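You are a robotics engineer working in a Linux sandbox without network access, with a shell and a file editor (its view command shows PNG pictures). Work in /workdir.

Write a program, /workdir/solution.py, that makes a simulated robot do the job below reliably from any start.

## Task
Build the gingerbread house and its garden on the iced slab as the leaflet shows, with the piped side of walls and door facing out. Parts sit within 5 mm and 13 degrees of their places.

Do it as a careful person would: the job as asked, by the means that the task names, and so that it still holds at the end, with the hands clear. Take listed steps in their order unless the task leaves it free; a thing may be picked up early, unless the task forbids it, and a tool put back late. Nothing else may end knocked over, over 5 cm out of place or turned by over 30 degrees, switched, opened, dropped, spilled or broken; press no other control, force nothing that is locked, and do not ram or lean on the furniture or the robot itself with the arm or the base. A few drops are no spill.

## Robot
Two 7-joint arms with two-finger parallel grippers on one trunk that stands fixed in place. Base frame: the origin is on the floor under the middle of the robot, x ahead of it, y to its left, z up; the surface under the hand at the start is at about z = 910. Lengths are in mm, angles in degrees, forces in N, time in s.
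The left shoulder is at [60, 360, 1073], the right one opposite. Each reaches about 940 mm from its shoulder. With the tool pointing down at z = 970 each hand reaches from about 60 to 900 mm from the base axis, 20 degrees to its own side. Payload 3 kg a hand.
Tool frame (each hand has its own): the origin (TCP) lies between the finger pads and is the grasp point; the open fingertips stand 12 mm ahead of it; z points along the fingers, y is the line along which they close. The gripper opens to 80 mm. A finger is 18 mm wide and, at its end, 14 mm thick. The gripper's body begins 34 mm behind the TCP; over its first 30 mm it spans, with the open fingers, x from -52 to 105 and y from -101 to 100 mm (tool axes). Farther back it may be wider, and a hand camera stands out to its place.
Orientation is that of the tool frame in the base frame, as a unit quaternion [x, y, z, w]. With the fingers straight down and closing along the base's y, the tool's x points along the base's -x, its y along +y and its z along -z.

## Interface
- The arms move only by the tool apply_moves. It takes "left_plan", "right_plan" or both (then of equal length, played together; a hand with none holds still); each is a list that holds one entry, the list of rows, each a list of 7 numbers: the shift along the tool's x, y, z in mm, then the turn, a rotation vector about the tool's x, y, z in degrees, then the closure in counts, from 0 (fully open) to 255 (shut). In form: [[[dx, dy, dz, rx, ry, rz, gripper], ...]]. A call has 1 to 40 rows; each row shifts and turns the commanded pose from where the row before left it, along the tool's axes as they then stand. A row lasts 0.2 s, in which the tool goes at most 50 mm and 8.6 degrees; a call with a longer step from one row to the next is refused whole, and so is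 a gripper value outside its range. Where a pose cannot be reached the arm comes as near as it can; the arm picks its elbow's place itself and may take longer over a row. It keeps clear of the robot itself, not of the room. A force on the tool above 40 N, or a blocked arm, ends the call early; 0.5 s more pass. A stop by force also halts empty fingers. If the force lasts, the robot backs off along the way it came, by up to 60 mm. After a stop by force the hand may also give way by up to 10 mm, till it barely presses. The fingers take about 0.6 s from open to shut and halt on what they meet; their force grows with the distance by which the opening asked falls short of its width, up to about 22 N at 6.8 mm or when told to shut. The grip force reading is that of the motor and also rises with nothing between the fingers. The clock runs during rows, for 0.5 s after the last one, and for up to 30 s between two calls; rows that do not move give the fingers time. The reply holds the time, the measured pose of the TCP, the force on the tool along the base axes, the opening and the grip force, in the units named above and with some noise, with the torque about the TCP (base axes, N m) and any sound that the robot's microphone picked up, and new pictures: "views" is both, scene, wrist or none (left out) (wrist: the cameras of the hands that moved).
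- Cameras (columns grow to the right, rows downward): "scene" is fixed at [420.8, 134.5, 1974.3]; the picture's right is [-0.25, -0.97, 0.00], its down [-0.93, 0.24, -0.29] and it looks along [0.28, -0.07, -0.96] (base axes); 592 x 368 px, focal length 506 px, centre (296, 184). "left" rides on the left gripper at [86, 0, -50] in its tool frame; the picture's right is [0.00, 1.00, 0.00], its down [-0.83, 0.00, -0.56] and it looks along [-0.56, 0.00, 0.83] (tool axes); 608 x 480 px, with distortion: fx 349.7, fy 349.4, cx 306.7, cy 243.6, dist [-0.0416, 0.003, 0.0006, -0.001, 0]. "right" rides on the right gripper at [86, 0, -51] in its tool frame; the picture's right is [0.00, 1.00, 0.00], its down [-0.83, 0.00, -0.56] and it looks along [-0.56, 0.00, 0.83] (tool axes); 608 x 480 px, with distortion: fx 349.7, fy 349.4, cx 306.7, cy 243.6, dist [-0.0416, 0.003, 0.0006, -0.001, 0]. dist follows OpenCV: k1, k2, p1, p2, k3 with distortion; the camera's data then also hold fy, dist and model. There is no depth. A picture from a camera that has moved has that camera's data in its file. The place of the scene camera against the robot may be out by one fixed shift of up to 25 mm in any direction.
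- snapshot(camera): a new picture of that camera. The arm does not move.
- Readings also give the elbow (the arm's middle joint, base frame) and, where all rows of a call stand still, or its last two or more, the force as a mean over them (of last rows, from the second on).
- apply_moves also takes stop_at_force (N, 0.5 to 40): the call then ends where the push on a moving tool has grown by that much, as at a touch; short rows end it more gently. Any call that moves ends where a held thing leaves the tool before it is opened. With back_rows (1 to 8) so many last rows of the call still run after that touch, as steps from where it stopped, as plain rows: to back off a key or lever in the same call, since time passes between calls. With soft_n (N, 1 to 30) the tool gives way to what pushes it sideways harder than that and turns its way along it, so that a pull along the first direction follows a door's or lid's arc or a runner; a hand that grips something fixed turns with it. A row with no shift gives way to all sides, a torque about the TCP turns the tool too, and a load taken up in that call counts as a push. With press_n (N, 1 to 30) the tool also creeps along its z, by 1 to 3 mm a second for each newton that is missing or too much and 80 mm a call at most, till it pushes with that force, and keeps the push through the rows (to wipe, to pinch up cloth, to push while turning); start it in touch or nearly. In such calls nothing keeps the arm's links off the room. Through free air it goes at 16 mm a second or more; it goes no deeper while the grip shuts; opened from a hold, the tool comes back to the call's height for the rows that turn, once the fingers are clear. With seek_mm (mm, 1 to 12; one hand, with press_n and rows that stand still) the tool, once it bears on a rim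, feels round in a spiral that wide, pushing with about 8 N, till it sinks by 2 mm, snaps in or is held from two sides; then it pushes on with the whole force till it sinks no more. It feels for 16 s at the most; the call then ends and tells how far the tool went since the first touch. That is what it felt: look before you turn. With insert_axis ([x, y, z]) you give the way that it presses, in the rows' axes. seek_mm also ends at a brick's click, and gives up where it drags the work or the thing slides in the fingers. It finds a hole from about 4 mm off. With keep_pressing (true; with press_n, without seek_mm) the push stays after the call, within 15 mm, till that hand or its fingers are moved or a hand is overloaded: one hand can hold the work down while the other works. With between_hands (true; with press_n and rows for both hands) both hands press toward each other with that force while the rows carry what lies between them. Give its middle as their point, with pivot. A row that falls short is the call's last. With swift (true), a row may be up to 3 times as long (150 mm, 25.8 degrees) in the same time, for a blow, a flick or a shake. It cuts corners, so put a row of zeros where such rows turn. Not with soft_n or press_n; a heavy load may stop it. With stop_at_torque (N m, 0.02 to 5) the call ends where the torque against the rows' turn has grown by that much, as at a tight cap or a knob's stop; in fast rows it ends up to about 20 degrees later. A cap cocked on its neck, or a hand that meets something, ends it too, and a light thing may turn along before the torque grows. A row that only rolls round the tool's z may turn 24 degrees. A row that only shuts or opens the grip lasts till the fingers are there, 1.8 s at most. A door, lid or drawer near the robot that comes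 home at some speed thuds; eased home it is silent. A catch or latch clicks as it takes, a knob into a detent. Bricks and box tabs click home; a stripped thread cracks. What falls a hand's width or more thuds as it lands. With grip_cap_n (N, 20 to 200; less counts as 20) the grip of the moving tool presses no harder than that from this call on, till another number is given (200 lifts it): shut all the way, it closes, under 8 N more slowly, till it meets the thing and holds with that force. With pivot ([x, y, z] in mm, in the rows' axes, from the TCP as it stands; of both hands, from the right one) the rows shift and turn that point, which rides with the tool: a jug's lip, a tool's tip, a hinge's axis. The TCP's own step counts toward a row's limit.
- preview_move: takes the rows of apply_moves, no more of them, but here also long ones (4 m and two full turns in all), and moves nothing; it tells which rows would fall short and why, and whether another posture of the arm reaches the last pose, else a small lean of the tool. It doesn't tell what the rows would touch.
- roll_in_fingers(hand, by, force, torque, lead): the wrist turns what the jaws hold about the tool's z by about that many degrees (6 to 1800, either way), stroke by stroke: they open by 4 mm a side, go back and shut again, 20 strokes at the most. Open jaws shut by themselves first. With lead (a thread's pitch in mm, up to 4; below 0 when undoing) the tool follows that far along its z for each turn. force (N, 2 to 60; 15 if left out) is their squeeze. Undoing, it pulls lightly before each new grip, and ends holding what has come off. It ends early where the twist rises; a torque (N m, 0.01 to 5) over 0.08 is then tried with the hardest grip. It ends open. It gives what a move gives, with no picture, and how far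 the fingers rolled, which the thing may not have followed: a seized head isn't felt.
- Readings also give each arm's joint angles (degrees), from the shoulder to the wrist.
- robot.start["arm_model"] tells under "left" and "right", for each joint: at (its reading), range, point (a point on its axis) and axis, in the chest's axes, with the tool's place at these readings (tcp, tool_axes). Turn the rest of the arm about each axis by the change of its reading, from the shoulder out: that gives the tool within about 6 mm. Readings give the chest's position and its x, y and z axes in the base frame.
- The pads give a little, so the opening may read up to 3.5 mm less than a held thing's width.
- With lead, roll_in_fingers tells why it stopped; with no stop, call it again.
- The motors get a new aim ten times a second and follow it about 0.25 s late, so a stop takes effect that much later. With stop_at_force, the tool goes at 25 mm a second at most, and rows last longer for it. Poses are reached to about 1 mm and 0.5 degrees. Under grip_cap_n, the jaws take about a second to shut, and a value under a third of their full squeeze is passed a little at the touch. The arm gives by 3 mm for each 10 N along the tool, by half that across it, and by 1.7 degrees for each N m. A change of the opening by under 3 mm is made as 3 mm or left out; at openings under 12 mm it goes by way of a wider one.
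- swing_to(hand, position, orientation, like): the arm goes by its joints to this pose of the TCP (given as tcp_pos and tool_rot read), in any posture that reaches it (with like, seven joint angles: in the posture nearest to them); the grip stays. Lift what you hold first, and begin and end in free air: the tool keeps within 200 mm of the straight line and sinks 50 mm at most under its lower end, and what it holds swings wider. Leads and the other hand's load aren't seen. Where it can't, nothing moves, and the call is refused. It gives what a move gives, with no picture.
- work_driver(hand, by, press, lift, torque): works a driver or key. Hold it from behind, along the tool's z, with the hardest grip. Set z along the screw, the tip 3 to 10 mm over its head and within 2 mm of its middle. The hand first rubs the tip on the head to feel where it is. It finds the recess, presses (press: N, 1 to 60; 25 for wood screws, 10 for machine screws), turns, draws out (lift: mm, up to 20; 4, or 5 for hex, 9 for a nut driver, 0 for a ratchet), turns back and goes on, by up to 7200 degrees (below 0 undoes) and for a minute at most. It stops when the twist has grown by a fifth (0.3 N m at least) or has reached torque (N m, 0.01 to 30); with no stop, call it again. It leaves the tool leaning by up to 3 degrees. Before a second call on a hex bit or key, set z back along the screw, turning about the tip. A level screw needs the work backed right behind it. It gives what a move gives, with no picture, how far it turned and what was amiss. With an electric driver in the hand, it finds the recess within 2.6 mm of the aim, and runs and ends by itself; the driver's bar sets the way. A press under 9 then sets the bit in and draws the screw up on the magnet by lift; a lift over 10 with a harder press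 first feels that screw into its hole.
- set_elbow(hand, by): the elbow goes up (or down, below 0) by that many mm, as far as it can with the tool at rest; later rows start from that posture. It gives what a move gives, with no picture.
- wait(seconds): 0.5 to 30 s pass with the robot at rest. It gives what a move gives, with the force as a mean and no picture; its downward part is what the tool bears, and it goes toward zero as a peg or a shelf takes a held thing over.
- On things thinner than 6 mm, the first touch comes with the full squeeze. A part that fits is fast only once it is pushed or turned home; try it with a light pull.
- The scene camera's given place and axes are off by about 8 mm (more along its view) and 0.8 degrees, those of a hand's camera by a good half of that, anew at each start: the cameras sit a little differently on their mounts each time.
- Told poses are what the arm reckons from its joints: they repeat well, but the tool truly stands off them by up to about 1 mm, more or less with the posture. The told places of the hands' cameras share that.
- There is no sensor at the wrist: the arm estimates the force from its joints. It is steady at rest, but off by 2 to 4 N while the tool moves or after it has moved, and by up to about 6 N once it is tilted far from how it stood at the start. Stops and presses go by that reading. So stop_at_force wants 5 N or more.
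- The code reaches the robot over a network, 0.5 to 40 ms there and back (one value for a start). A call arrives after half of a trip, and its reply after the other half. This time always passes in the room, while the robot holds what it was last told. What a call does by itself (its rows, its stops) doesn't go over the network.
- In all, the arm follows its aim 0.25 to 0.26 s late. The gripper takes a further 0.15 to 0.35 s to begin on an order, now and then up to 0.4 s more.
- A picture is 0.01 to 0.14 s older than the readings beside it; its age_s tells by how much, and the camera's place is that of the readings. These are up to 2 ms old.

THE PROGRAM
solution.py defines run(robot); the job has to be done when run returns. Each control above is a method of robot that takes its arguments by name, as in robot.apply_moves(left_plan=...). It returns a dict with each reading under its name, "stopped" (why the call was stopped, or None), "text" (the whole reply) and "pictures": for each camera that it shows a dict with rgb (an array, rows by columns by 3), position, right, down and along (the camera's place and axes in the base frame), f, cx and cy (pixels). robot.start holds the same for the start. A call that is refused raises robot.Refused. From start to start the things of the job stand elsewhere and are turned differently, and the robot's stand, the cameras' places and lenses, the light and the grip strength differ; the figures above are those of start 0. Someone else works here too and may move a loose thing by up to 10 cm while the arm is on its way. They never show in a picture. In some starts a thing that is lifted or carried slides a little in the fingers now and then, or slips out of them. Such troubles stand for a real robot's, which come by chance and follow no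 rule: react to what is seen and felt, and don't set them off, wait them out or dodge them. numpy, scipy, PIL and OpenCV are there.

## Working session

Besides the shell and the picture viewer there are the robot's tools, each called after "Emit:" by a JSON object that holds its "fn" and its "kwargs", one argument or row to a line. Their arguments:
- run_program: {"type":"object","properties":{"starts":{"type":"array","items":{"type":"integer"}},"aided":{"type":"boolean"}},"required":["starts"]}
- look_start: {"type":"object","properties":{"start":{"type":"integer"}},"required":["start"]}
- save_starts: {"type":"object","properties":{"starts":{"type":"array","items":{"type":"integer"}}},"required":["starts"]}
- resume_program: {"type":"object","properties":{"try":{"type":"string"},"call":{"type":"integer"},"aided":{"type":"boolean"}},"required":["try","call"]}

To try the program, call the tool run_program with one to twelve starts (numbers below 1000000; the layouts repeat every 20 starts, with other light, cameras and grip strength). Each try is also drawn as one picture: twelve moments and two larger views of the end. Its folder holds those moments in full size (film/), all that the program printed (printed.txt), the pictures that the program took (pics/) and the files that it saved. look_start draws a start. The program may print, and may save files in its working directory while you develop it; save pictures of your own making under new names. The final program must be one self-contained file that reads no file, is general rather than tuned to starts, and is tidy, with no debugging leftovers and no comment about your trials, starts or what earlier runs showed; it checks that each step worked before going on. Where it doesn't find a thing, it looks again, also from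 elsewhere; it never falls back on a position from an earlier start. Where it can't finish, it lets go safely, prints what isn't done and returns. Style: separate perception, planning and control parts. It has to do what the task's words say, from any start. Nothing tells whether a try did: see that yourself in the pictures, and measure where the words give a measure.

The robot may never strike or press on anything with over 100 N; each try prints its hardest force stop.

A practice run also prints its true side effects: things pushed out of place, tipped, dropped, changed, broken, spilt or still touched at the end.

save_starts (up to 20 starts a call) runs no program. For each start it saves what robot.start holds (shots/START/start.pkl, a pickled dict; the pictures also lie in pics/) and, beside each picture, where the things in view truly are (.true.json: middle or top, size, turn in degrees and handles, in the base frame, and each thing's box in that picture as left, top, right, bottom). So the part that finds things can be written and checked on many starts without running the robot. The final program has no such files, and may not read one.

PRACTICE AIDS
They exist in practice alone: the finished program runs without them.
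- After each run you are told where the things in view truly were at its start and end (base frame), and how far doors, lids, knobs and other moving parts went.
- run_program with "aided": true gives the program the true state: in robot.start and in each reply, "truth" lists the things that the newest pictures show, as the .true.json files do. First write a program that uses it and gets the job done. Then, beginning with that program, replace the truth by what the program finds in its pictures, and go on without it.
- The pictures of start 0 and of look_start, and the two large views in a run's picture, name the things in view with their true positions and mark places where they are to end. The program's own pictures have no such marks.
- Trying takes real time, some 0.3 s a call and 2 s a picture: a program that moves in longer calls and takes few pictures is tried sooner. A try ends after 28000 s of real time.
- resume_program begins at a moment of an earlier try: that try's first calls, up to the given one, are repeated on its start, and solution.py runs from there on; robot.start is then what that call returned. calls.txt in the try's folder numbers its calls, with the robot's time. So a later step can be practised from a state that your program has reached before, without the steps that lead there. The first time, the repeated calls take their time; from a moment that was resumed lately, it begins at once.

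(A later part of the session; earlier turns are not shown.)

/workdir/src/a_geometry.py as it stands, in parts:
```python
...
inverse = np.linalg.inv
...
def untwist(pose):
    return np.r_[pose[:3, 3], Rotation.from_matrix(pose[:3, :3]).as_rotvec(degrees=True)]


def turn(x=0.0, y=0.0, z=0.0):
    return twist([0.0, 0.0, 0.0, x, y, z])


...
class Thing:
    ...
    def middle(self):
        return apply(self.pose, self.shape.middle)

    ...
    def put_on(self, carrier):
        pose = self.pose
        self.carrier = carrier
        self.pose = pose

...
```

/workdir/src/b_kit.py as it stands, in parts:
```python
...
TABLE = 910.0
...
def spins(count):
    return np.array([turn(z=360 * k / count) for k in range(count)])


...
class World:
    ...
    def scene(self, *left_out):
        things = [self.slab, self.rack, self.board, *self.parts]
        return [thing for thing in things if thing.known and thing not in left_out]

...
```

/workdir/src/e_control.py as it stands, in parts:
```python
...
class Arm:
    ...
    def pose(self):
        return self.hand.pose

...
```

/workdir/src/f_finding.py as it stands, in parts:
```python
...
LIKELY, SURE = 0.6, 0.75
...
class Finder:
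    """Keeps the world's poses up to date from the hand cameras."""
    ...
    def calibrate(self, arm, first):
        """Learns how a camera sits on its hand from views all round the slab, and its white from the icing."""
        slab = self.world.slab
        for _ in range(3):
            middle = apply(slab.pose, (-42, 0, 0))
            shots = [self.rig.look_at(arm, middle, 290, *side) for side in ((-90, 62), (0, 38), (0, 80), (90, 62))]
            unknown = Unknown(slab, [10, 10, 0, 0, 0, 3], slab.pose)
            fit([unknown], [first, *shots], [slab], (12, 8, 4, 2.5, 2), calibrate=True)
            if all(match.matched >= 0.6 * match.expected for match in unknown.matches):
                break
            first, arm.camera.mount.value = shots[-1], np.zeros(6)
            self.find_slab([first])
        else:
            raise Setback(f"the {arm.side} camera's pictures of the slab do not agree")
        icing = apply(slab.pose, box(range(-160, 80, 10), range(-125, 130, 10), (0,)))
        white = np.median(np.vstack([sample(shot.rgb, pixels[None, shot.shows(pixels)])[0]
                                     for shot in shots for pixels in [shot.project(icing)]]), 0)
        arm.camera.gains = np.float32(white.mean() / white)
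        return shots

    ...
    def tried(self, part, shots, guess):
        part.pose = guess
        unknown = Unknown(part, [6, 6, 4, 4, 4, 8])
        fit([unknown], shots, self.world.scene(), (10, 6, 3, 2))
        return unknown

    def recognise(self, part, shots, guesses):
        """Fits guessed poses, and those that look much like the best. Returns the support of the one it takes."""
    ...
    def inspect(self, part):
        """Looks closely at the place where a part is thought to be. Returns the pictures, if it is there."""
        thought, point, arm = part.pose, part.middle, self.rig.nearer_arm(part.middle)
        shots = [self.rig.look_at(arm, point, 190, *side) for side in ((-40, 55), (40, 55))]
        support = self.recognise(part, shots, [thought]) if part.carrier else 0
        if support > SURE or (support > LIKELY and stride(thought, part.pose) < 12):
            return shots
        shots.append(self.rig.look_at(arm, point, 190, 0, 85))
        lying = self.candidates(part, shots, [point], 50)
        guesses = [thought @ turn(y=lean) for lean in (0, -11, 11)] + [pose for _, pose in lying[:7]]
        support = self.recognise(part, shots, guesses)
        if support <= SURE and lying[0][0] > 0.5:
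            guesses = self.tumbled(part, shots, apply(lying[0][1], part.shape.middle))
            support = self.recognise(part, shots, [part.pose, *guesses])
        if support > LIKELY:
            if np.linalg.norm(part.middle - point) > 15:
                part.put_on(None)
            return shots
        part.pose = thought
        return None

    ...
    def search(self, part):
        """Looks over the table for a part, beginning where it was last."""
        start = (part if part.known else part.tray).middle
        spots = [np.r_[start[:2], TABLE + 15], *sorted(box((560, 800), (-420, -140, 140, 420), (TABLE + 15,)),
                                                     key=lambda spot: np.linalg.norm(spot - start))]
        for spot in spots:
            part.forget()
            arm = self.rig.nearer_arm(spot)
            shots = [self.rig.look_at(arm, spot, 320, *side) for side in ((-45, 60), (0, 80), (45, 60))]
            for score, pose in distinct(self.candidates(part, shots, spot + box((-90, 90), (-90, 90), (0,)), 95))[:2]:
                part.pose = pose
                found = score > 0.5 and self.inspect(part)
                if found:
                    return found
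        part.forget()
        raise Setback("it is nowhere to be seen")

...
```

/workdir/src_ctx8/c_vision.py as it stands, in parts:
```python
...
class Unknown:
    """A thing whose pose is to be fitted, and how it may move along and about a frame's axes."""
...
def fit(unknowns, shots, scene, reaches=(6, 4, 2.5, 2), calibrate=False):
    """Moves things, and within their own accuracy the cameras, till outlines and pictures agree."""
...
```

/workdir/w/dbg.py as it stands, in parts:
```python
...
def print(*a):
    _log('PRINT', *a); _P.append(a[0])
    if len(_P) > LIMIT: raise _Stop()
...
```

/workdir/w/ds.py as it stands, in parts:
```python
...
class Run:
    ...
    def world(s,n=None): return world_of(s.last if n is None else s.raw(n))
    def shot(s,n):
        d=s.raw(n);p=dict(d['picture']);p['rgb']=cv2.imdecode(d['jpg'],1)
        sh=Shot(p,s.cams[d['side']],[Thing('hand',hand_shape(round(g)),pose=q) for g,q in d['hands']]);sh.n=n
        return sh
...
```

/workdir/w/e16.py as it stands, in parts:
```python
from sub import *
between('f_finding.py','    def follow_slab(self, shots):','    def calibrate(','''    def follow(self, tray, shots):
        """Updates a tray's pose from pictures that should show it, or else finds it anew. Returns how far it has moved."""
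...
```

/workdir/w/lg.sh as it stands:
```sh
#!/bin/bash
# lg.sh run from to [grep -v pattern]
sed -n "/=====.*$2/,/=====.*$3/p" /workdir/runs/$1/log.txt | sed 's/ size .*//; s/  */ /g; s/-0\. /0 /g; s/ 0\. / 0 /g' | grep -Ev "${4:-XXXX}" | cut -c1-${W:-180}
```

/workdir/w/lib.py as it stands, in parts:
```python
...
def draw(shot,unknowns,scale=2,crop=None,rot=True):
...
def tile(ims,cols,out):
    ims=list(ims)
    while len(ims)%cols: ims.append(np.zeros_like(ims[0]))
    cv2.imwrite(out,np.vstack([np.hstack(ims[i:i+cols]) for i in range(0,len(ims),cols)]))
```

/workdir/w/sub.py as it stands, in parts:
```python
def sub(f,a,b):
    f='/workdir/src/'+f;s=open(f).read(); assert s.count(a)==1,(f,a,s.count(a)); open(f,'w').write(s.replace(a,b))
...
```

```bash
cd /workdir && cat src/c_vision.py; cat w/sub.py; cat w/v.py
```

```text
# --------------------------------------------------------------------------------------------
# Perception: pictures, colours, coarse search and edge fitting
# --------------------------------------------------------------------------------------------

CAMERA_IN_TOOL = shift(86.05, 0, -51) @ turn(z=90) @ turn(x=-34.23)
LOOKALIKES = {
    "dark": ("black", "brown", "chocolate", "cocoa", "green", "hand", "red", "stripe"),
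    "chocolate": ("black", "brown", "cocoa", "dark", "hand"),
    "brown": ("black", "chocolate", "cocoa", "dark", "piping", "red", "stripe"),
    "cocoa": ("black", "brown", "chocolate", "dark", "hand", "piping", "red", "stripe"),
    "piping": ("", "black", "dark", "green", "hand", "pink", "white", "wood", "yellow"),
    "white": ("", "hand", "pink", "piping"),
    "wood": ("brown", "chocolate", "cocoa", "green", "yellow"),
    "pink": ("", "red", "white"),
    "stripe": ("brown", "chocolate", "cocoa", "dark", "hand", "red"),
    "red": ("dark", "hand", "stripe"), "green": ("hand", "stripe"), "yellow": ("hand", "piping")}
CLOSE_UP = 170.0


def ramp(values, zero_at, one_at):
    return np.clip((values - zero_at) / (one_at - zero_at), 0, 1)


class Offset:
    """An unknown small correction of a pose, with its expected spread in mm and degrees."""

    def __init__(self, spread):
        self.spread = np.maximum(spread, 1e-4)
        self.value = np.zeros(6)


class Camera:
    """What is learnt about a hand camera: how it sits on its mount, and how it shows white."""

    def __init__(self):
        self.mount = Offset([4, 4, 8, 0.5, 0.5, 0.5])
        self.gains = np.ones(3, np.float32)


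class Shot:
    """One picture, together with the hands as they stood when it was taken."""

    def __init__(self, picture, camera, hands=()):
        self.rgb, self.camera, self.hands = np.asarray(picture["rgb"], np.float32), camera, list(hands)
        left, _, right = np.linalg.svd(np.array([picture["right"], picture["down"], picture["along"]], float).T)
        self.told = shift(*picture["position"])
        self.told[:3, :3] = left @ right
        self.focal = np.array([picture["f"], picture.get("fy", picture["f"])])
        self.centre = np.array([picture["cx"], picture["cy"]])
        self.distortion = np.asarray(picture.get("dist", np.zeros(5)), float)
        self.error = Offset([0.35, 0.35, 0.35, 0.03, 0.03, 0.03])
        self.cues = {}

    @property
    def pose(self):
        return self.told @ twist(self.camera.mount.value) @ twist(self.error.value)

    def project(self, points):
        local = apply(inverse(self.pose), points)
        x, y = np.moveaxis(np.clip(local[..., :2] / np.maximum(local[..., 2:], 1), -2, 2), -1, 0)
        k1, k2, p1, p2, k3 = self.distortion
        r2 = x * x + y * y
        gain = 1 + r2 * (k1 + r2 * (k2 + r2 * k3))
        flat = np.stack([x * gain + 2 * p1 * x * y + p2 * (r2 + 2 * x * x),
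                         y * gain + p1 * (r2 + 2 * y * y) + 2 * p2 * x * y], -1)
        return flat * self.focal + self.centre

    def shows(self, pixels, border=4):
        return ((pixels > border) & (pixels < np.array(self.rgb.shape[1::-1]) - 1 - border)).all(-1)

    def cue(self, colour):
        """For each pixel, from 0 to 1, how much it looks like the given colour of the kit."""
        if colour not in self.cues:
            self.cues[colour] = colour_cue(cv2.GaussianBlur(self.rgb, (0, 0), 0.6) * self.camera.gains, colour)
        return self.cues[colour]


def colour_cue(rgb, colour):
    red, green, blue = np.moveaxis(np.log(rgb + 12), -1, 0)
    warmth, yellowness = red - green, green - blue
    grey = rgb.mean(2)
    if colour in ("dark", "chocolate"):
        surround = cv2.morphologyEx(grey, cv2.MORPH_CLOSE, np.ones((61, 61) if colour == "dark" else (15, 15), np.uint8))
        return ramp(grey / (surround + 1), 0.65, 0.35) if colour == "dark" else ramp(grey / (surround + 1), 0.8, 0.5)
    if colour in ("brown", "cocoa", "piping"):
        brown = ramp(warmth - 0.4 * yellowness, 0.18, 0.38) * ramp(warmth - yellowness, 1.0, 0.6)
        if colour == "piping":
            return 1 - np.maximum(brown, ramp(grey, 55, 30))
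        return brown if colour == "brown" else np.maximum(brown, ramp(grey, 105, 62))
    if colour == "red":
        return ramp(warmth - yellowness, 0.25, 0.65)
    if colour == "stripe":
        return ramp(cv2.morphologyEx(warmth - 0.8 * np.maximum(yellowness, 0), cv2.MORPH_TOPHAT, np.ones((31, 31), np.uint8)), 0.1, 0.4)
    if colour == "green":
        return ramp(-warmth, 0.15, 0.45)
    if colour == "yellow":
        return ramp(yellowness - 1.3 * warmth, 0.45, 0.75) * ramp(-warmth, 0.4, 0.2)
    if colour == "wood":
        return ramp(yellowness - 0.3 * warmth, 0.14, 0.28)
    if colour == "pink":
        return ramp(warmth - yellowness, 0.12, 0.25) * ramp(yellowness, 0.15, 0.0)
    return ramp(np.abs(warmth) + np.abs(yellowness), 0.36, 0.16) * ramp(grey, 50, 90)


def sample(image, pixels):
    pixels = pixels.astype(np.float32)
    return cv2.remap(image, pixels[..., 0], pixels[..., 1], cv2.INTER_LINEAR)


def cast(things, origin, points):
    """What the lines of sight through points meet first: its distance, its index and its colour."""
    rays = unit(points - origin)
    depth, owner, colour = np.full(len(rays), np.inf), np.full(len(rays), -1), np.full(len(rays), "", "U12")
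    for index, thing in enumerate(things):
        pose = thing.pose
        distance, piece = thing.shape.hit(apply(inverse(pose), origin), rays @ pose[:3, :3])
        nearer = distance < depth
        depth[nearer], owner[nearer], colour[nearer] = distance[nearer], index, thing.shape.colours[piece[nearer]]
    return depth, owner, colour


def outline(thing, colour, others, eye, focal=350.0):
    """The points of a thing's edges that part one of its colours from other colours, seen from eye.

    Returns the points in the thing's frame, and for each a step out of the colour: one pixel,
    or in a close-up about half a millimetre.
    """
    local, directions, normals, colours = thing.shape.edges
    local_eye = apply(inverse(thing.pose), eye)
    keep = (np.einsum("nfk,nk->nf", normals, local_eye - local).max(1) > 0) & (colours == colour)
    local, normals, sight = local[keep], normals[keep], local[keep] - local_eye
    distance = np.linalg.norm(sight, axis=1)
    across = unit(np.cross(sight, directions[keep])) * np.maximum(distance, CLOSE_UP)[:, None] / focal
    probes = apply(thing.pose, local + np.array([-1.2, -0.1, 0.1, 2.5, -2.5, 1.2])[:, None, None] * across)
    depth, owner, met = (a.reshape(6, -1) for a in cast([thing, *others], eye, probes.reshape(-1, 3)))
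    inside = (owner == 0) & (met == colour)
    outside = ~np.isin(met, (colour, *LOOKALIKES[colour])) & ((owner == 0) | (depth > distance - 4))
    forwards = inside[0] & inside[1] & outside[2] & outside[3]
    backwards = inside[5] & inside[2] & outside[1] & outside[4]
    across = across * np.where(forwards, 1, -1)[:, None]
    rounding = unit(across) - normals.sum(1) / (1 + dot(normals[:, 0], normals[:, 1]))
    on_silhouette = np.where(forwards, owner[2], owner[1]) != 0
    local = local + thing.shape.bevel * on_silhouette[:, None] * dot(rounding, unit(across)) * unit(across)
    return local[forwards | backwards], across[forwards | backwards]


def edge_slopes(points, normals, camera, focal, frame):
    """How far edge points move in a picture as they shift along and turn about a frame's axes."""
    seen = apply(inverse(camera), points)
    pull = normals * focal / seen[:, 2:]
    pull = np.c_[pull, -(pull * seen[:, :2]).sum(1) / seen[:, 2]] @ camera[:3, :3].T @ frame[:3, :3]
    return np.c_[pull, np.radians(np.cross(apply(inverse(frame), points), pull))]


class EdgeMatch:
    """The outline of one of a thing's colours, paired with the edges that a picture shows near it."""

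    def __init__(self, thing, colour, others, shot, reach):
        self.thing, self.colour, self.shot = thing, colour, shot
        local, across = outline(thing, colour, [*others, *shot.hands], shot.pose[:3, 3], shot.focal[0])
        pixels = shot.project(apply(thing.pose, local))
        seen = shot.shows(pixels)
        self.expected = int(seen.sum())
        self.local, self.normals, self.targets = np.zeros((0, 3)), np.zeros((0, 2)), np.zeros((0, 2))
        if self.expected:
            local, pixels = local[seen], pixels[seen]
            normals = self.image_normals(local, across[seen], pixels)
            offsets, found = self.find_edges(pixels, normals, reach)
            self.local, self.normals = local[found], (normals / dot(normals, normals))[found]
            self.targets = (pixels + normals * offsets[:, None])[found]

    def image_normals(self, local, across, pixels):
        sight = local - apply(inverse(self.thing.pose), self.shot.pose[:3, 3])
        along = self.shot.project(apply(self.thing.pose, local + np.cross(unit(sight), across))) - pixels
        outwards = self.shot.project(apply(self.thing.pose, local + across)) - pixels
        normals = unit(along[:, ::-1] * [1, -1])
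        return normals * np.sign(dot(normals, outwards)) * np.maximum(CLOSE_UP / np.sqrt(dot(sight, sight)), 1)

    def find_edges(self, pixels, normals, reach):
        """Along each normal: where the colour ends, first by its cue and then by the light's mix."""
        steps = np.arange(-reach - 2, reach + 2.01, 0.5)
        cue = sample(self.shot.cue(self.colour), pixels[:, None] + steps[:, None] * normals[:, None])
        kernel = np.array([[1, 1, 1, 1, 0, -1, -1, -1, -1]], np.float32) / 4
        drop, steps = cv2.filter2D(cue, -1, kernel)[:, 4:-4], steps[4:-4]
        best = (drop * np.exp(-0.4 * (steps / reach) ** 2)).argmax(1)
        rows = np.arange(len(best))
        fine = steps[best][:, None] + np.arange(-3, 3.01, 0.25)
        light = (sample(self.shot.rgb, pixels[:, None] + fine[..., None] * normals[:, None]) / 255) ** 2
        contrast = unit(light[:, -8:].mean(1) - light[:, :8].mean(1))
        profile = np.einsum("nsk,nk->ns", light, contrast)
        slope = cv2.GaussianBlur(profile[:, 4:] - profile[:, :-4], (7, 1), 1.5)
        peak = slope[:, 2:-2].argmax(1) + 2
        before, top, after = (slope[rows, peak + k] for k in (-1, 0, 1))
        between = np.clip(0.5 * (before - after) / np.minimum(before - 2 * top + after, -1e-6), -1, 1)
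        return fine[rows, peak + 2] + 0.25 * between, drop[rows, best] > 0.35

    def residuals(self):
        return ((self.shot.project(apply(self.thing.pose, self.local)) - self.targets) * self.normals).sum(1)

    @property
    def matched(self):
        return int((np.abs(self.residuals()) < 1.2).sum())

    def slopes(self, frame):
        return edge_slopes(apply(self.thing.pose, self.local), self.normals, self.shot.pose, self.shot.focal, frame)


class Unknown:
    """A thing whose pose is to be fitted, and how it may move along and about a frame's axes."""

    def __init__(self, thing, spread, frame=None):
        self.thing, self.offset = thing, Offset(spread)
        self.frame = shift(*thing.middle) if frame is None else frame
        self.local = inverse(self.frame) @ thing.pose
        self.expected = self.matched = 0

    @property
    def support(self):
        """The share of the expected outline that the pictures bear out."""
        return self.matched / max(self.expected, 12)

    @property
    def refuted(self):
        """Whether enough of the outline should be in view to tell that the thing is not there."""
        return self.matched < 0.5 * self.expected - 4

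    @property
    def merit(self):
        return 2 * self.matched - self.expected

    @property
    def pose(self):
        return self.frame @ twist(self.offset.value) @ self.local


def fit(unknowns, shots, scene, reaches=(6, 4, 2.5, 2), calibrate=False):
    """Moves things, and within their own accuracy the cameras, till outlines and pictures agree."""
    offsets = [unknown.offset for unknown in unknowns] + [shot.error for shot in shots]
    offsets += list({shot.camera.mount for shot in shots}) if calibrate else []
    column = {offset: slice(6 * k, 6 * k + 6) for k, offset in enumerate(offsets)}
    stiffness = np.concatenate([offset.spread for offset in offsets]) ** -2.0
    for reach in reaches:
        matches = [(unknown, EdgeMatch(unknown.thing, colour, [t for t in scene if t is not unknown.thing], shot, reach))
                   for unknown in unknowns for colour in unknown.thing.colours for shot in shots]
        for tolerance in (reach / 2, reach / 3, reach / 4, reach / 4):
            normal = np.diag(stiffness)
            gradient = stiffness * np.concatenate([offset.value for offset in offsets])
            for unknown, match in matches:
                residuals = match.residuals()
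                slopes = np.zeros((len(residuals), len(stiffness)))
                slopes[:, column[unknown.offset]] = match.slopes(unknown.frame @ shift(*unknown.offset.value[:3]))
                for offset in (match.shot.error, match.shot.camera.mount):
                    if offset in column:
                        slopes[:, column[offset]] = -match.slopes(match.shot.pose)
                weights = 1 / (tolerance ** 2 + residuals ** 2) / (1 + (residuals / (3 * tolerance)) ** 2)
                normal += slopes.T @ (slopes * weights[:, None])
                gradient += slopes.T @ (residuals * weights)
            step = np.linalg.solve(normal, -gradient)
            for offset in offsets:
                offset.value = offset.value + step[column[offset]]
            for unknown in unknowns:
                unknown.thing.pose = unknown.pose
    for unknown in unknowns:
        unknown.matches = [match for owner, match in matches if owner is unknown]
        unknown.expected = sum(match.expected for match in unknown.matches)
        unknown.matched = sum(match.matched for match in unknown.matches)
    return unknowns[0].support


def fill(canvas, pixels, value):
    cv2.fillConvexPoly(canvas, cv2.convexHull(np.int32(np.round(pixels * 8))), value, shift=3)


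class Clues:
    """Where pictures show each colour, apart from the things that are known."""

    def __init__(self, shots, scene):
        self.shots, self.scene, self.maps = shots, scene, {}

    def evidence(self, shot, colour):
        """From 0 to 1; zero where a hand is in the way or a known thing explains the colour."""
        if (shot, colour) not in self.maps:
            silent, back = np.zeros(shot.rgb.shape[:2], np.uint8), inverse(shot.pose)
            for thing in [*self.scene, *shot.hands]:
                for piece_colour, corners in thing.shape.pieces:
                    if piece_colour in (colour, "hand", *LOOKALIKES[colour]):
                        points = apply(thing.pose, corners)
                        if apply(back, points)[:, 2].min() > 15:
                            fill(silent, shot.project(points), 1)
            self.maps[shot, colour] = shot.cue(colour) * (cv2.dilate(silent, np.ones((7, 7), np.uint8)) == 0)
        return self.maps[shot, colour]


class Floor:
    """A picture's evidence for a colour, laid out on a level plane round a centre."""

    def __init__(self, clues, shot, colour, centre, half_size, cell):
        self.colour, self.centre, self.cell, self.eye = colour, centre, cell, shot.pose[:3, 3]
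        self.half = int(half_size / cell)
        steps = np.arange(-self.half, self.half + 1) * cell
        self.evidence = sample(clues.evidence(shot, colour), shot.project(centre + np.dstack(np.meshgrid(steps, steps, [0]))))

    def cells(self, points):
        """Where points fall on the plane as the camera sees them, in cells from its centre."""
        sight = points - self.eye
        on_plane = self.eye + sight * (self.centre[2] - self.eye[2]) / np.minimum(sight[..., 2:], -1)
        return (on_plane - self.centre)[..., :2] / self.cell

    def agreement(self, shape, pose, rim):
        """How well the patches that a shape shows of this colour fit, for each cell of its middle."""
        middle = self.cells(apply(pose, shape.middle))
        cells, grow = self.cells(apply(pose, shape.corners)) - middle, max(1, round(rim / self.cell))
        half = min(int(np.abs(cells).max()) + grow + 1, self.half)
        inside, whole = np.zeros((2, 2 * half + 1, 2 * half + 1), np.uint8)
        fill(whole, cells + half, 1)
        rows, columns = np.nonzero(whole)
        ground = self.centre + np.c_[columns - half + middle[0], rows - half + middle[1], 0 * rows] * self.cell
        depth, _, colours = cast([Thing("trial", shape, pose=pose)], self.eye, ground)
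        inside[rows, columns], whole[rows, columns] = colours == self.colour, np.isfinite(depth)
        around = cv2.dilate(inside, np.ones((2 * grow + 1,) * 2, np.uint8)) - inside
        if inside.sum() < 0.65 * whole.sum():
            around *= whole
        template = np.float32(inside / max(inside.sum(), 1) - around / max(around.sum(), 1))
        return cv2.filter2D(self.evidence, -1, template, borderType=cv2.BORDER_CONSTANT)


def sweep(shape, colour, clues, centre, turns, radius, lifts=(0,), cell=1.5, rim=4):
    """Tries a shape at each given orientation, with its middle anywhere near centre.

    Returns (score, pose) for the best place at each orientation, best first. Each picture
    adds up to 1 to the score.
    """
    half_size = radius + 1.5 * shape.radius + 2 * max(np.abs(lifts))
    floors = [Floor(clues, shot, colour, centre, half_size, cell) for shot in clues.shots
              if shot.shows(shot.project(centre), -350 * radius / np.linalg.norm(shot.pose[:3, 3] - centre))]
    steps = np.arange(-radius, radius + cell / 2, cell)
    middles = centre + np.stack(np.meshgrid(steps, steps, lifts), -1).reshape(len(steps), -1, 3)
    lookups = [floor.cells(middles) + floor.half for floor in floors]
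    results = []
    for orientation in turns:
        pose = placed_at(centre, orientation) @ shift(*-shape.middle)
        scores = np.zeros(middles.shape[:2])
        for floor, lookup in zip(floors, lookups):
            scores += sample(floor.agreement(shape, pose, rim), lookup)
        best = np.unravel_index(scores.argmax(), scores.shape)
        results.append((float(scores[best]), shift(*middles[best] - centre) @ pose))
    return sorted(results, key=lambda result: -result[0])


def sub(f,a,b):
    f='/workdir/src/'+f;s=open(f).read(); assert s.count(a)==1,(f,a,s.count(a)); open(f,'w').write(s.replace(a,b))
def between(f,a,b,new):
    f='/workdir/src/'+f;s=open(f).read(); assert s.count(a)==1,(f,a,s.count(a)); i=s.index(a);j=s.index(b,i+1) if b else len(s); open(f,'w').write(s[:i]+new+s[j:])
"v.py RUN part n1 n2 ... [-h half] : crops round a part in saved shots"
from ds import *
a=sys.argv[1:];h=70
if '-h' in a: i=a.index('-h');h=int(a[i+1]);del a[i:i+2]
r=Run(a[0]);ims=[]
for n in a[2:]:
    n,_,m=n.partition(':');w=r.world(int(m or n));p=[t for t in [*w.parts,w.slab,w.rack,w.board] if t.name==a[1]][0]
    ims.append(cv2.resize(crop(r.shot(int(n)),p.middle,h,3,[p]),(400,400),interpolation=cv2.INTER_AREA))
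tile(ims,min(len(ims),4),'/workdir/pics/v.png')
```

```bash
cd /workdir && w/lg.sh 027_start123 "green tree" "white tree" | grep -n -i "chimney" | head -30; cat w/lib.py | head -40
```

```text
import glob,pickle,json,time,sys
src=''.join(open(f).read() for f in sorted(glob.glob('/workdir/src/[a-y]_*.py')))
import types
S=types.ModuleType('S');sys.modules['S']=S;exec(compile(src,'S','exec'),S.__dict__)
globals().update({k:v for k,v in S.__dict__.items() if not k.startswith('__')})
np.set_printoptions(precision=2,suppress=True,linewidth=170)
def load(pat): return [pickle.load(open(f,'rb')) for f in sorted(glob.glob(pat))]
def mkshot(p,cam,gap=80):
    s=Shot(p,cam);s.hands=[Thing('hand',hand_shape(round(p.get('gap',gap))),pose=s.told@inverse(CAMERA_IN_TOOL))];return s
def draw(shot,unknowns,scale=2,crop=None,rot=True):
    im=cv2.resize(np.uint8(shot.rgb[:,:,::-1]),None,fx=scale,fy=scale,interpolation=cv2.INTER_CUBIC)
    for u in unknowns:
        for m in u.matches:
            if m.shot is not shot: continue
            for p,r in zip(shot.project(apply(u.thing.pose,m.local)),m.residuals()):
                cv2.circle(im,tuple(np.int32((p+.5)*scale-.5+.5)),1,(0,255,0) if abs(r)<.6 else (255,255,0) if abs(r)<1.2 else (255,0,255),-1)
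    if crop is not None:
        c=np.int32(shot.project(crop[0])*scale);h=crop[1];im=cv2.copyMakeBorder(im,h,h,h,h,0);c=np.clip(c,0,[im.shape[1]-2*h,im.shape[0]-2*h]);im=im[c[1]:c[1]+2*h,c[0]:c[0]+2*h]
    return cv2.rotate(im,cv2.ROTATE_180) if rot else im
def tile(ims,cols,out):
    ims=list(ims)
    while len(ims)%cols: ims.append(np.zeros_like(ims[0]))
    cv2.imwrite(out,np.vstack([np.hstack(ims[i:i+cols]) for i in range(0,len(ims),cols)]))
```

```bash
cd /workdir && grep -n -i "chimney" runs/027_start123/log.txt | sed 's/ size .*//; s/  */ /g' | cut -c1-220 | tail -40
```

```text
120:[269 81s] ===== set in the chimney
121:[273 82s] recognise [85, 86] chimney 0.83 276/332 240/366 [ 669.91 -400.6 977.14] x [ 1. -0.02 -0. ] z [ 0. -0. 1.] belief-truth [0.91 0.4 0.14]
122:[273 82s] plan chimney | right g0.0 c0.0 gap40 at[ 0. 0. 92.] z[-0. 0. -1.] | right g0.0 c0.0 gap40 at[ 0. 0. 92.] z[-0. -0. -1.]
123:[275 82s] fit [85, 86, 87] chimney 157/185+130/160+79/106 d[-0.6 -0.1 0.99 -0.15 -0.15 -0.08]
128:[291 83s] fit [89, 90] chimney 148/162+109/114 d[-0.99 0.03 0.6 0.08 0.3 0.46] slab 345/346+138/171 d[-0.44 0.36 0. -0. 0. -0.02]
130:[298 84s] fit [91, 92] chimney 116/124+101/109 d[-0.19 0.07 -0.11 0.24 -0.05 0.48] slab 338/339+113/157 d[-0.12 -0. 0. 0. 0. 0. ]
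133:[302 85s] fit [93, 94] chimney 103/110+100/104 d[-0.14 0.15 0.04 0.32 0.05 0.53] slab 328/329+103/148 d[ 0.09 -0.1 0. 0. 0. 0.01]
137:[311 85s] fit [95, 96] chimney 124/133+82/92 d[-0.35 0.55 0.17 -0.05 0.2 -0.18] slab 327/328+108/148 d[-0.03 0.03 0. 0. 0. -0.01]
138:[311 85s] IN PLACE chimney True [0.63 0.28] [-0.34 0.5 0.17] belief-truth [0.28 0.05 0.67]
309:[581 148s] fit [167, 168, 169, 170, 171, 172] chimney 7/50+14/125+33/115+26/150+27/86+29/117 d[ 1.57 0.88 3. 0.52 1.33 12.06] slab 373/380+376/377+384/384+388/390+380/385+390/392 d[-0. -0.01 -0. -0. 0. -0. ]
310:[581 148s] IN PLACE chimney False [ 3.69 11.99] [1.19 1.48 3.17] belief-truth [ 0.44 -12.3 2.67]
317:[585 154s] recognise [173, 174] chimney 0.27 73/266 82/314 [705.38 -87.39 978.28] x [ 0.99 0.1 -0.02] z [ 0.02 -0.04 1. ] belief-truth [ 0.38 -10.39 2.28]
318:[587 158s] recognise [173, 174, 175] chimney 0.54 88/316 49/259 39/405 49/406 162/325 48/512 53/402 160/298 52/395 165/346 [708.11 -74.87 968.99] x [ 1. 0.04 -0.04] z [0.04 0.09 1. ] belief-truth [ 3.11 2.13 -7.01]
320:[593 159s] recognise [177, 178] chimney 0.26 71/277 82/325 [705.24 -87.66 978.75] x [ 0.99 0.1 -0.02] z [ 0.02 -0.04 1. ] belief-truth [ 0.24 -10.66 2.75]
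321:[595 163s] recognise [177, 178, 179] chimney 0.50 83/321 48/262 42/396 50/443 48/575 46/460 53/386 161/324 109/261 184/395 [705.2 -72.01 976.09] x [ 1. 0.03 -0.01] z [0.01 0.11 0.99] belief-truth [0.2 4.99 0.09]
322:[613 175s] recognise [186, 187, 188] chimney 0.25 83/717 89/660 100/842 53/394 131/880 70/356 80/572 79/553 68/583 53/238 55/217 29/173 [1015.78 -91.59 928.23] x [-0.27 0.01 -0.96] z [ 0.89 0.37 -0.25] belief-truth [
323:[613 189s] recognise [186, 187, 188] chimney 0.40 54/215 69/173 46/153 42/122 37/189 59/156 44/230 33/140 35/146 13/81 [ 971.43 -106.71 932.32] x [0.46 0.77 0.45] z [ 0.65 0.05 -0.76] belief-truth [266.43 -29.71 -43.
324:[618 193s] recognise [189, 190, 191] chimney 0.13 106/850 81/792 82/842 64/392 137/846 42/330 50/583 40/492 37/419 42/416 [963.01 -99.49 931.19] x [-0.03 0.02 -1. ] z [-0.99 -0.14 0.03] belief-truth [258.01 -22.49 -4
325:[618 207s] recognise [189, 190, 191] chimney 0.56 45/331 52/114 54/96 47/117 40/106 27/126 31/107 62/134 67/235 6/51 [ 974.91 -106.62 933.21] x [-0.44 -0.78 -0.45] z [ 0.69 0.03 -0.73] belief-truth [269.91 -29.62 -42
344:[711 271s] recognise [234, 235, 236] chimney 0.19 61/629 51/649 82/913 70/421 54/527 73/387 49/584 48/380 45/583 31/351 [1010.4 -77.66 936.43] x [-0.11 0.06 -0.99] z [ 0.81 0.58 -0.05] belief-truth [305.4 -0.66 -39.5
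345:[711 285s] recognise [234, 235, 236] chimney 0.40 72/393 48/131 38/127 61/178 44/148 54/134 60/154 8/63 57/278 17/86 [ 969.88 -102.54 931.5 ] x [-0.41 -0.78 -0.47] z [ 0.63 0.14 -0.77] belief-truth [264.88 -25.54 -44
346:[717 288s] recognise [237, 238, 239] chimney 0.16 82/726 72/641 104/831 50/384 56/346 71/412 60/551 61/581 73/540 40/397 [977.96 -97.77 922.15] x [ 0.04 -0.01 -1. ] z [-1. -0.08 -0.04] belief-truth [272.96 -20.77 -53
347:[717 303s] recognise [237, 238, 239] chimney 0.49 47/339 35/92 61/125 28/142 58/275 29/82 47/190 29/143 43/237 18/82 [ 972.72 -108.01 935.04] x [-0.44 -0.78 -0.45] z [ 0.7 0.02 -0.72] belief-truth [267.72 -31.01 -40.
366:[799 360s] recognise [276, 277, 278] chimney 0.20 86/731 68/644 99/811 61/391 68/331 61/586 84/581 73/540 70/580 40/246 52/216 34/172 [1006.41 -89.61 932.55] x [-0.3 -0.05 -0.95] z [-0.88 -0.38 0.29] belief-truth [30
367:[799 374s] recognise [276, 277, 278] chimney 0.48 26/185 59/122 66/138 37/122 45/140 52/160 44/234 28/141 38/225 4/74 [ 972.5 -108.65 935.12] x [-0.45 -0.77 -0.45] z [ 0.7 0.01 -0.72] belief-truth [267.5 -31.65 -40.8
368:[805 378s] recognise [279, 280, 281] chimney 0.18 65/627 54/637 80/851 66/432 69/385 59/533 40/559 29/489 61/570 31/381 [1011.07 -78.65 933.95] x [-0.15 0.04 -0.99] z [ 0.82 0.56 -0.11] belief-truth [306.07 -1.65 -42
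369:[805 392s] recognise [279, 280, 281] chimney 0.43 74/381 27/105 65/178 47/110 36/132 71/237 53/161 39/202 61/177 2/25 [ 984.96 -106.62 938.63] x [0.33 0.81 0.49] z [ 0.83 -0. -0.56] belief-truth [279.96 -29.62 -37.37
```

```bash
cd /workdir/w && cat > t49.py <<'E'
from ds import *
r=Run('027_start123')
for ns in ((173,174,175),(177,178,179)):
    w=r.world(ns[0]);shots=[r.shot(n) for n in ns]
    class R: world=w
    f=Finder(R);p=w.parts[4];seat=w.slab.pose@p.seat
    for x in (-14,-11,-7,0,7,11):
        for y in (0,):
            u=f.tried(p,shots,seat@turn(x=x,y=y));print(x,y,u.matched,u.expected,f'{u.support:.2f}',untwist(inverse(seat)@p.pose),p.middle)
    u=f.tried(p,shots,seat@turn(x=-11))
    tile([draw(s,[u],2,(p.middle,200)) for s in shots],3,'/workdir/pics/v.png')
E
python t49.py
```

```text
-14 0 315 378 0.83 [  0.51  -1.51   3.1  -15.58   0.02   0.72] [705.34 -77.36 976.56]
-11 0 314 381 0.82 [  0.51  -1.52   3.1  -15.58   0.02   0.7 ] [705.35 -77.37 976.56]
-7 0 138 342 0.40 [ 0.38  0.5   2.44 -6.42  0.85  5.66] [705.44 -84.02 977.58]
0 0 63 269 0.23 [ 1.27 -0.6   5.44  0.5  -3.86 -4.39] [701.63 -91.51 980.81]
7 0 33 262 0.13 [ 2.98  4.98  3.95 11.48 -5.49  2.86] [701.82 -96.76 978.09]
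11 0 26 267 0.10 [ 1.92  0.44  4.9  11.59 -3.92 -0.86] [ 701.65 -101.25  979.14]
-14 0 304 367 0.83 [  0.78  -1.72   2.98 -15.59   0.02   0.66] [705.44 -77.19 976.44]
-11 0 304 373 0.82 [  0.79  -1.71   2.94 -15.6    0.02   0.67] [705.45 -77.17 976.4 ]
-7 0 144 345 0.42 [ 0.47  0.34  2.99 -6.2   0.77  5.75] [705.26 -84.04 978.16]
0 0 74 258 0.29 [ 0.88 -0.96  4.5  -0.01 -2.94 -1.27] [702.   -91.14 979.93]
7 0 34 278 0.12 [ 2.4   2.66  3.64  9.84 -5.09  0.04] [701.14 -97.   978.1 ]
11 0 20 258 0.08 [ 1.97  2.22  4.76 12.45 -3.91  0.57] [701.75 -99.97 978.83]
```

View /workdir/pics/v.png

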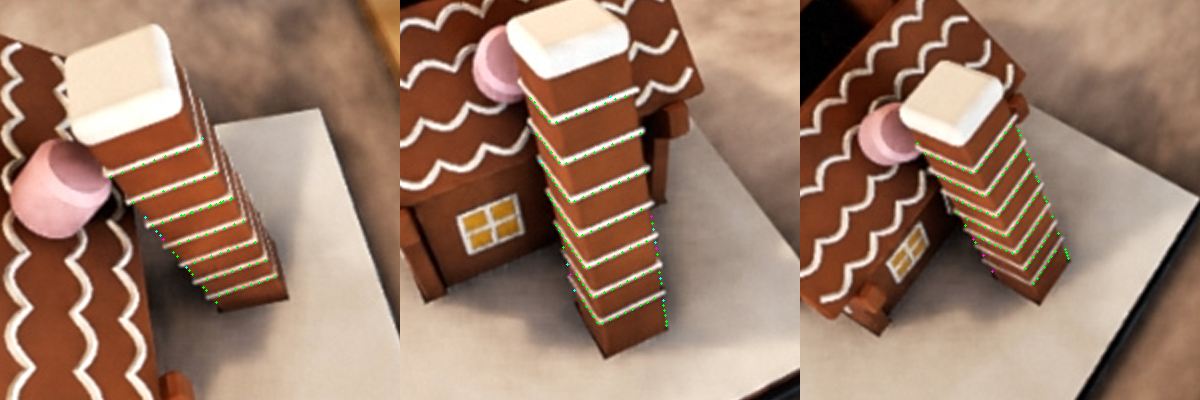

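```bash
cd /workdir/w && cat > e18.py <<'E'
from sub import *
sub('f_finding.py','''        guesses = [thought @ turn(y=lean) for lean in (0, -11, 11)] + [pose for _, pose in lying[:7]]
        support = self.recognise(part, shots, guesses)
''','''        leaning = thought @ spins(8) @ turn(y=12) @ inverse(spins(8))
        support = self.recognise(part, shots, [thought, *leaning, *[pose for _, pose in lying[:7]]])
''')
sub('f_finding.py','''        if support > LIKELY:
            if np.linalg.norm(part.middle - point) > 15:''','''        if support > LIKELY and part.middle[2] > TABLE:
            if np.linalg.norm(part.middle - point) > 15:''')
sub('f_finding.py','''                found = score > 0.5 and self.inspect(part)
''','''                found = score > 0.5 and np.linalg.norm(part.middle - arm.shoulder) < 920 and self.inspect(part)
''')
sub('f_finding.py','''        slab = self.world.slab
        unknown = Unknown(part, [2, 2, 2, 4, 4, 4])
        part.put_on(None)
        fit([unknown, Unknown(slab, [1, 1, 0, 0, 0, 0.3], slab.pose)], shots, self.world.scene(), (6, 4, 2.5, 2))
        part.put_on(slab)
''','''        slab, before = self.world.slab, part.pose
        unknown = Unknown(part, [2, 2, 2, 4, 4, 4])
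        part.put_on(None)
        fit([unknown, Unknown(slab, [1, 1, 0, 0, 0, 0.3], slab.pose)], shots, self.world.scene(), (6, 4, 2.5, 2))
        part.pose = before if unknown.refuted else unknown.pose
        part.put_on(slab)
''')
E
python e18.py && cd .. && w/build.sh dbg && df -h /workdir | tail -1 && du -sh runs
```

```text
2395 solution.py
/dev/vda        252G  7.5G   74G  10% /
5.9G	runs
```

Emit:
{"fn": "run_program", "kwargs": {
  "starts": [143,149,155,140,144],
  "aided": true
}}

```text
start 143: the program ran to its end; ended at 1449 s after 977 calls; force stops 0; side effects: none; picture: runs/028_start143/film.png
truly, at the start (base frame, mm): iced cake slab middle [699.0, -14.0, 919.0], turned -95.0 degrees; plain gable wall middle [781.0, 392.0, 968.0], turned -78.0 degrees; star gable wall middle [737.0, 382.0, 968.0], turned -78.0 degrees; gingerbread side wall middle [693.0, 373.0, 950.0], turned -78.0 degrees; gingerbread roof panel middle [781.0, -228.0, 944.0], turned -91.0 degrees; gingerbread fence middle [605.0, 355.0, 941.0], turned -78.0 degrees; peppermint stick middle [673.0, -221.0, 953.0], turned -91.0 degrees; gingerbread side wall middle [649.0, 364.0, 950.0], turned -78.0 degrees; gingerbread roof panel middle [779.0, -313.0, 944.0], turned -91.0 degrees; gingerbread fence middle [561.0, 345.0, 941.0], turned -78.0 degrees; peppermint stick middle [672.0, -271.0, 953.0], turned -91.0 degrees; wafer roll middle [889.0, -341.0, 916.0], turned -16.0 degrees; chocolate door middle [662.0, 229.0, 947.0], turned -78.0 degrees; gingerbread chimney middle [669.0, -401.0, 977.0], turned -91.0 degrees; green tree biscuit middle [809.0, 259.0, 956.0], turned -78.0 degrees; white tree biscuit middle [735.0, 244.0, 961.0], turned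 -78.0 degrees
truly, at the end (base frame, mm): iced cake slab middle [687.0, 0.0, 919.0], turned -92.0 degrees; plain gable wall middle [775.0, -4.0, 966.0], turned -92.0 degrees; star gable wall middle [689.0, -1.0, 966.0], turned -92.0 degrees; gingerbread roof panel middle [733.0, 37.0, 1003.0], turned -92.0 degrees; gingerbread fence middle [586.0, 76.0, 939.0], turned -92.0 degrees; peppermint stick middle [584.0, 29.0, 951.0], turned -28.0 degrees; gingerbread side wall middle [731.0, -48.0, 948.0], turned -2.0 degrees; gingerbread roof panel middle [731.0, -42.0, 1003.0], turned -92.0 degrees; gingerbread fence middle [581.0, -71.0, 939.0], turned -92.0 degrees; peppermint stick middle [583.0, -23.0, 951.0], turned 24.0 degrees; wafer roll middle [732.0, -3.0, 1014.0], turned -92.0 degrees; chocolate door middle [678.0, 0.0, 945.0], turned -91.0 degrees; gingerbread chimney middle [740.0, -88.0, 975.0], turned 178.0 degrees; green tree biscuit middle [655.0, 94.0, 954.0], turned -92.0 degrees; white tree biscuit middle [655.0, 94.0, 959.0], turned -2.0 degrees; red gumdrop middle [633.0, -38.0, 932.0], turned 105.0 degrees
1 prints; ['The house and its garden stand.']

start 149: the program ran to its end; ended at 1487 s after 985 calls; force stops 0; side effects: none; picture: runs/028_start149/film.png
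truly, at the start (base frame, mm): iced cake slab middle [689.0, 32.0, 919.0], turned -94.0 degrees; plain gable wall middle [812.0, 423.0, 968.0], turned -88.0 degrees; star gable wall middle [767.0, 421.0, 968.0], turned -88.0 degrees; gingerbread side wall middle [722.0, 419.0, 950.0], turned -88.0 degrees; gingerbread roof panel middle [755.0, -191.0, 944.0], turned -87.0 degrees; gingerbread fence middle [632.0, 416.0, 941.0], turned -88.0 degrees; peppermint stick middle [646.0, -191.0, 953.0], turned -87.0 degrees; gingerbread side wall middle [677.0, 418.0, 950.0], turned -88.0 degrees; gingerbread roof panel middle [759.0, -275.0, 944.0], turned -87.0 degrees; gingerbread fence middle [587.0, 415.0, 941.0], turned -88.0 degrees; peppermint stick middle [649.0, -241.0, 953.0], turned -87.0 degrees; wafer roll middle [743.0, -372.0, 933.0], turned -169.0 degrees; chocolate door middle [666.0, 282.0, 947.0], turned -88.0 degrees; gingerbread chimney middle [655.0, -371.0, 977.0], turned -87.0 degrees; green tree biscuit middle [816.0, 288.0, 956.0], turned -88.0 degrees; white tree biscuit middle [741.0, 285.0, 961.0], turned -88.0 degrees
truly, at the end (base frame, mm): iced cake slab middle [667.0, 39.0, 919.0], turned -94.0 degrees; plain gable wall middle [754.0, 33.0, 966.0], turned -94.0 degrees; star gable wall middle [670.0, 38.0, 966.0], turned -94.0 degrees; gingerbread side wall middle [714.0, 81.0, 948.0], turned 176.0 degrees; gingerbread roof panel middle [712.0, 75.0, 1003.0], turned -94.0 degrees; gingerbread fence middle [568.0, 119.0, 939.0], turned -94.0 degrees; peppermint stick middle [564.0, 71.0, 951.0], turned 83.0 degrees; gingerbread roof panel middle [709.0, -4.0, 1003.0], turned 86.0 degrees; gingerbread fence middle [557.0, -29.0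, 939.0], turned 86.0 degrees; peppermint stick middle [561.0, 19.0, 951.0], turned 23.0 degrees; wafer roll middle [712.0, 36.0, 1014.0], turned 86.0 degrees; chocolate door middle [658.0, 39.0, 945.0], turned -94.0 degrees; gingerbread chimney middle [715.0, -50.0, 975.0], turned -94.0 degrees; green tree biscuit middle [638.0, 134.0, 954.0], turned -94.0 degrees; white tree biscuit middle [638.0, 134.0, 959.0], turned -4.0 degrees; red gumdrop middle [612.0, 2.0, 932.0], turned 55.0 degrees
1 prints; ['The house and its garden stand.']

start 155: the program ran to its end; ended at 1472 s after 998 calls; force stops 2, the hardest at 40 N; side effects: none; picture: runs/028_start155/film.png
truly, at the start (base frame, mm): iced cake slab middle [779.0, -22.0, 919.0], turned -94.0 degrees; plain gable wall middle [831.0, 344.0, 968.0], turned -89.0 degrees; star gable wall middle [786.0, 343.0, 968.0], turned -89.0 degrees; gingerbread side wall middle [741.0, 343.0, 950.0], turned -89.0 degrees; gingerbread roof panel middle [825.0, -230.0, 944.0], turned -90.0 degrees; gingerbread fence middle [651.0, 342.0, 941.0], turned -89.0 degrees; peppermint stick middle [717.0, -225.0, 953.0], turned -90.0 degrees; gingerbread side wall middle [696.0, 342.0, 950.0], turned -89.0 degrees; gingerbread roof panel middle [825.0, -315.0, 944.0], turned -90.0 degrees; gingerbread fence middle [606.0, 341.0, 941.0], turned -89.0 degrees; peppermint stick middle [717.0, -275.0, 953.0], turned -90.0 degrees; wafer roll middle [805.0, -124.0, 934.0], turned -54.0 degrees; chocolate door middle [683.0, 207.0, 947.0], turned -89.0 degrees; gingerbread chimney middle [717.0, -405.0, 977.0], turned -90.0 degrees; green tree biscuit middle [833.0, 209.0, 956.0], turned -89.0 degrees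; white tree biscuit middle [758.0, 208.0, 961.0], turned -89.0 degrees
truly, at the end (base frame, mm): iced cake slab middle [763.0, 6.0, 919.0], turned -85.0 degrees; plain gable wall middle [850.0, 14.0, 966.0], turned -85.0 degrees; star gable wall middle [766.0, 6.0, 966.0], turned -85.0 degrees; gingerbread side wall middle [803.0, 56.0, 948.0], turned -174.0 degrees; gingerbread roof panel middle [804.0, 49.0, 1003.0], turned -85.0 degrees; gingerbread fence middle [653.0, 69.0, 939.0], turned -85.0 degrees; peppermint stick middle [658.0, 23.0, 951.0], turned 24.0 degrees; gingerbread side wall middle [811.0, -35.0, 948.0], turned 5.0 degrees; gingerbread roof panel middle [811.0, -30.0, 1003.0], turned -85.0 degrees; gingerbread fence middle [667.0, -78.0, 939.0], turned -84.0 degrees; peppermint stick middle [662.0, -30.0, 951.0], turned -171.0 degrees; wafer roll middle [808.0, 10.0, 1014.0], turned -85.0 degrees; chocolate door middle [755.0, 5.0, 945.0], turned -85.0 degrees; gingerbread chimney middle [826.0, -74.0, 975.0], turned -84.0 degrees; green tree biscuit middle [719.0, 96.0, 954.0], turned -84.0 degrees; white tree biscuit middle [720.0, 96.0, 959.0], turned 5.0 degrees
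1 prints; ['The house and its garden stand.']

start 140: the program ran to its end; ended at 1598 s after 1058 calls; force stops 0; side effects: ginger green broken; picture: runs/028_start140/film.png
truly, at the start (base frame, mm): iced cake slab middle [682.0, 40.0, 919.0], turned -88.0 degrees; plain gable wall middle [778.0, 454.0, 968.0], turned -74.0 degrees; star gable wall middle [735.0, 442.0, 968.0], turned -74.0 degrees; gingerbread side wall middle [692.0, 429.0, 950.0], turned -74.0 degrees; gingerbread roof panel middle [750.0, -192.0, 944.0], turned -98.0 degrees; gingerbread fence middle [605.0, 404.0, 941.0], turned -74.0 degrees; peppermint stick middle [644.0, -172.0, 953.0], turned -98.0 degrees; gingerbread side wall middle [648.0, 417.0, 950.0], turned -74.0 degrees; gingerbread roof panel middle [738.0, -276.0, 944.0], turned -98.0 degrees; gingerbread fence middle [562.0, 392.0, 941.0], turned -74.0 degrees; peppermint stick middle [637.0, -221.0, 953.0], turned -98.0 degrees; wafer roll middle [592.0, -271.0, 928.0], turned 177.0 degrees; chocolate door middle [672.0, 283.0, 947.0], turned -74.0 degrees; gingerbread chimney middle [619.0, -350.0, 977.0], turned -98.0 degrees; green tree biscuit middle [816.0, 325.0, 956.0], turned -74.0 degrees; white tree biscuit middle [744.0, 304.0, 961.0], turned -74.0 degrees
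truly, at the end (base frame, mm): iced cake slab middle [680.0, 40.0, 919.0], turned -88.0 degrees; plain gable wall middle [767.0, 43.0, 966.0], turned -88.0 degrees; star gable wall middle [682.0, 40.0, 966.0], turned -88.0 degrees; gingerbread side wall middle [723.0, 87.0, 948.0], turned -178.0 degrees; gingerbread roof panel middle [723.0, 81.0, 1003.0], turned -88.0 degrees; gingerbread fence middle [573.0, 109.0, 939.0], turned -87.0 degrees; peppermint stick middle [574.0, 62.0, 951.0], turned 83.0 degrees; gingerbread roof panel middle [726.0, 2.0, 1003.0], turned -88.0 degrees; gingerbread fence middle [579.0, -38.0, 939.0], turned -88.0 degrees; peppermint stick middle [576.0, 10.0, 951.0], turned -84.0 degrees; wafer roll middle [724.0, 41.0, 1014.0], turned 92.0 degrees; chocolate door middle [671.0, 39.0, 945.0], turned -88.0 degrees; gingerbread chimney middle [737.0, -43.0, 975.0], turned -87.0 degrees; green tree biscuit middle [641.0, 132.0, 954.0], turned -88.0 degrees; white tree biscuit middle [641.0, 132.0, 959.0], turned 2.0 degrees; red gumdrop middle [629.0, -3.0, 932.0], turned 148.0 degrees
2 prints; ['The house and its garden stand.']

start 144: the program ran to its end; ended at 1944 s after 1131 calls; force stops 0; side effects: none; picture: runs/028_start144/film.png
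truly, at the start (base frame, mm): iced cake slab middle [732.0, 19.0, 919.0], turned -89.0 degrees; plain gable wall middle [782.0, 429.0, 968.0], turned -84.0 degrees; star gable wall middle [737.0, 425.0, 968.0], turned -84.0 degrees; gingerbread side wall middle [692.0, 420.0, 950.0], turned -84.0 degrees; gingerbread roof panel middle [775.0, -180.0, 944.0], turned -90.0 degrees; gingerbread fence middle [603.0, 411.0, 941.0], turned -84.0 degrees; peppermint stick middle [667.0, -175.0, 953.0], turned -90.0 degrees; gingerbread side wall middle [648.0, 416.0, 950.0], turned -84.0 degrees; gingerbread roof panel middle [775.0, -265.0, 944.0], turned -90.0 degrees; gingerbread fence middle [558.0, 407.0, 941.0], turned -84.0 degrees; peppermint stick middle [667.0, -225.0, 953.0], turned -90.0 degrees; wafer roll middle [547.0, -461.0, 916.0], turned 52.0 degrees; chocolate door middle [646.0, 280.0, 947.0], turned -84.0 degrees; gingerbread chimney middle [667.0, -355.0, 977.0], turned -90.0 degrees; green tree biscuit middle [795.0, 295.0, 956.0], turned -84.0 degrees; white tree biscuit middle [720.0, 287.0, 961.0], turned -84.0 degrees
truly, at the end (base frame, mm): iced cake slab middle [720.0, 27.0, 919.0], turned -86.0 degrees; plain gable wall middle [806.0, 33.0, 966.0], turned -86.0 degrees; star gable wall middle [722.0, 26.0, 966.0], turned -86.0 degrees; gingerbread side wall middle [761.0, 76.0, 948.0], turned -176.0 degrees; gingerbread roof panel middle [763.0, 69.0, 1003.0], turned -86.0 degrees; gingerbread fence middle [611.0, 93.0, 939.0], turned -86.0 degrees; peppermint stick middle [614.0, 45.0, 951.0], turned -30.0 degrees; gingerbread side wall middle [767.0, -16.0, 948.0], turned 4.0 degrees; gingerbread roof panel middle [767.0, -10.0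, 1003.0], turned -86.0 degrees; gingerbread fence middle [621.0, -55.0, 939.0], turned 94.0 degrees; peppermint stick middle [618.0, -6.0, 951.0], turned -150.0 degrees; wafer roll middle [764.0, 30.0, 1014.0], turned -86.0 degrees; chocolate door middle [707.0, 26.0, 945.0], turned -86.0 degrees; gingerbread chimney middle [780.0, -55.0, 975.0], turned -86.0 degrees; green tree biscuit middle [678.0, 118.0, 954.0], turned -86.0 degrees; white tree biscuit middle [678.0, 119.0, 959.0], turned 4.0 degrees
6 prints; FAILED ['The house and its garden stand.']
```

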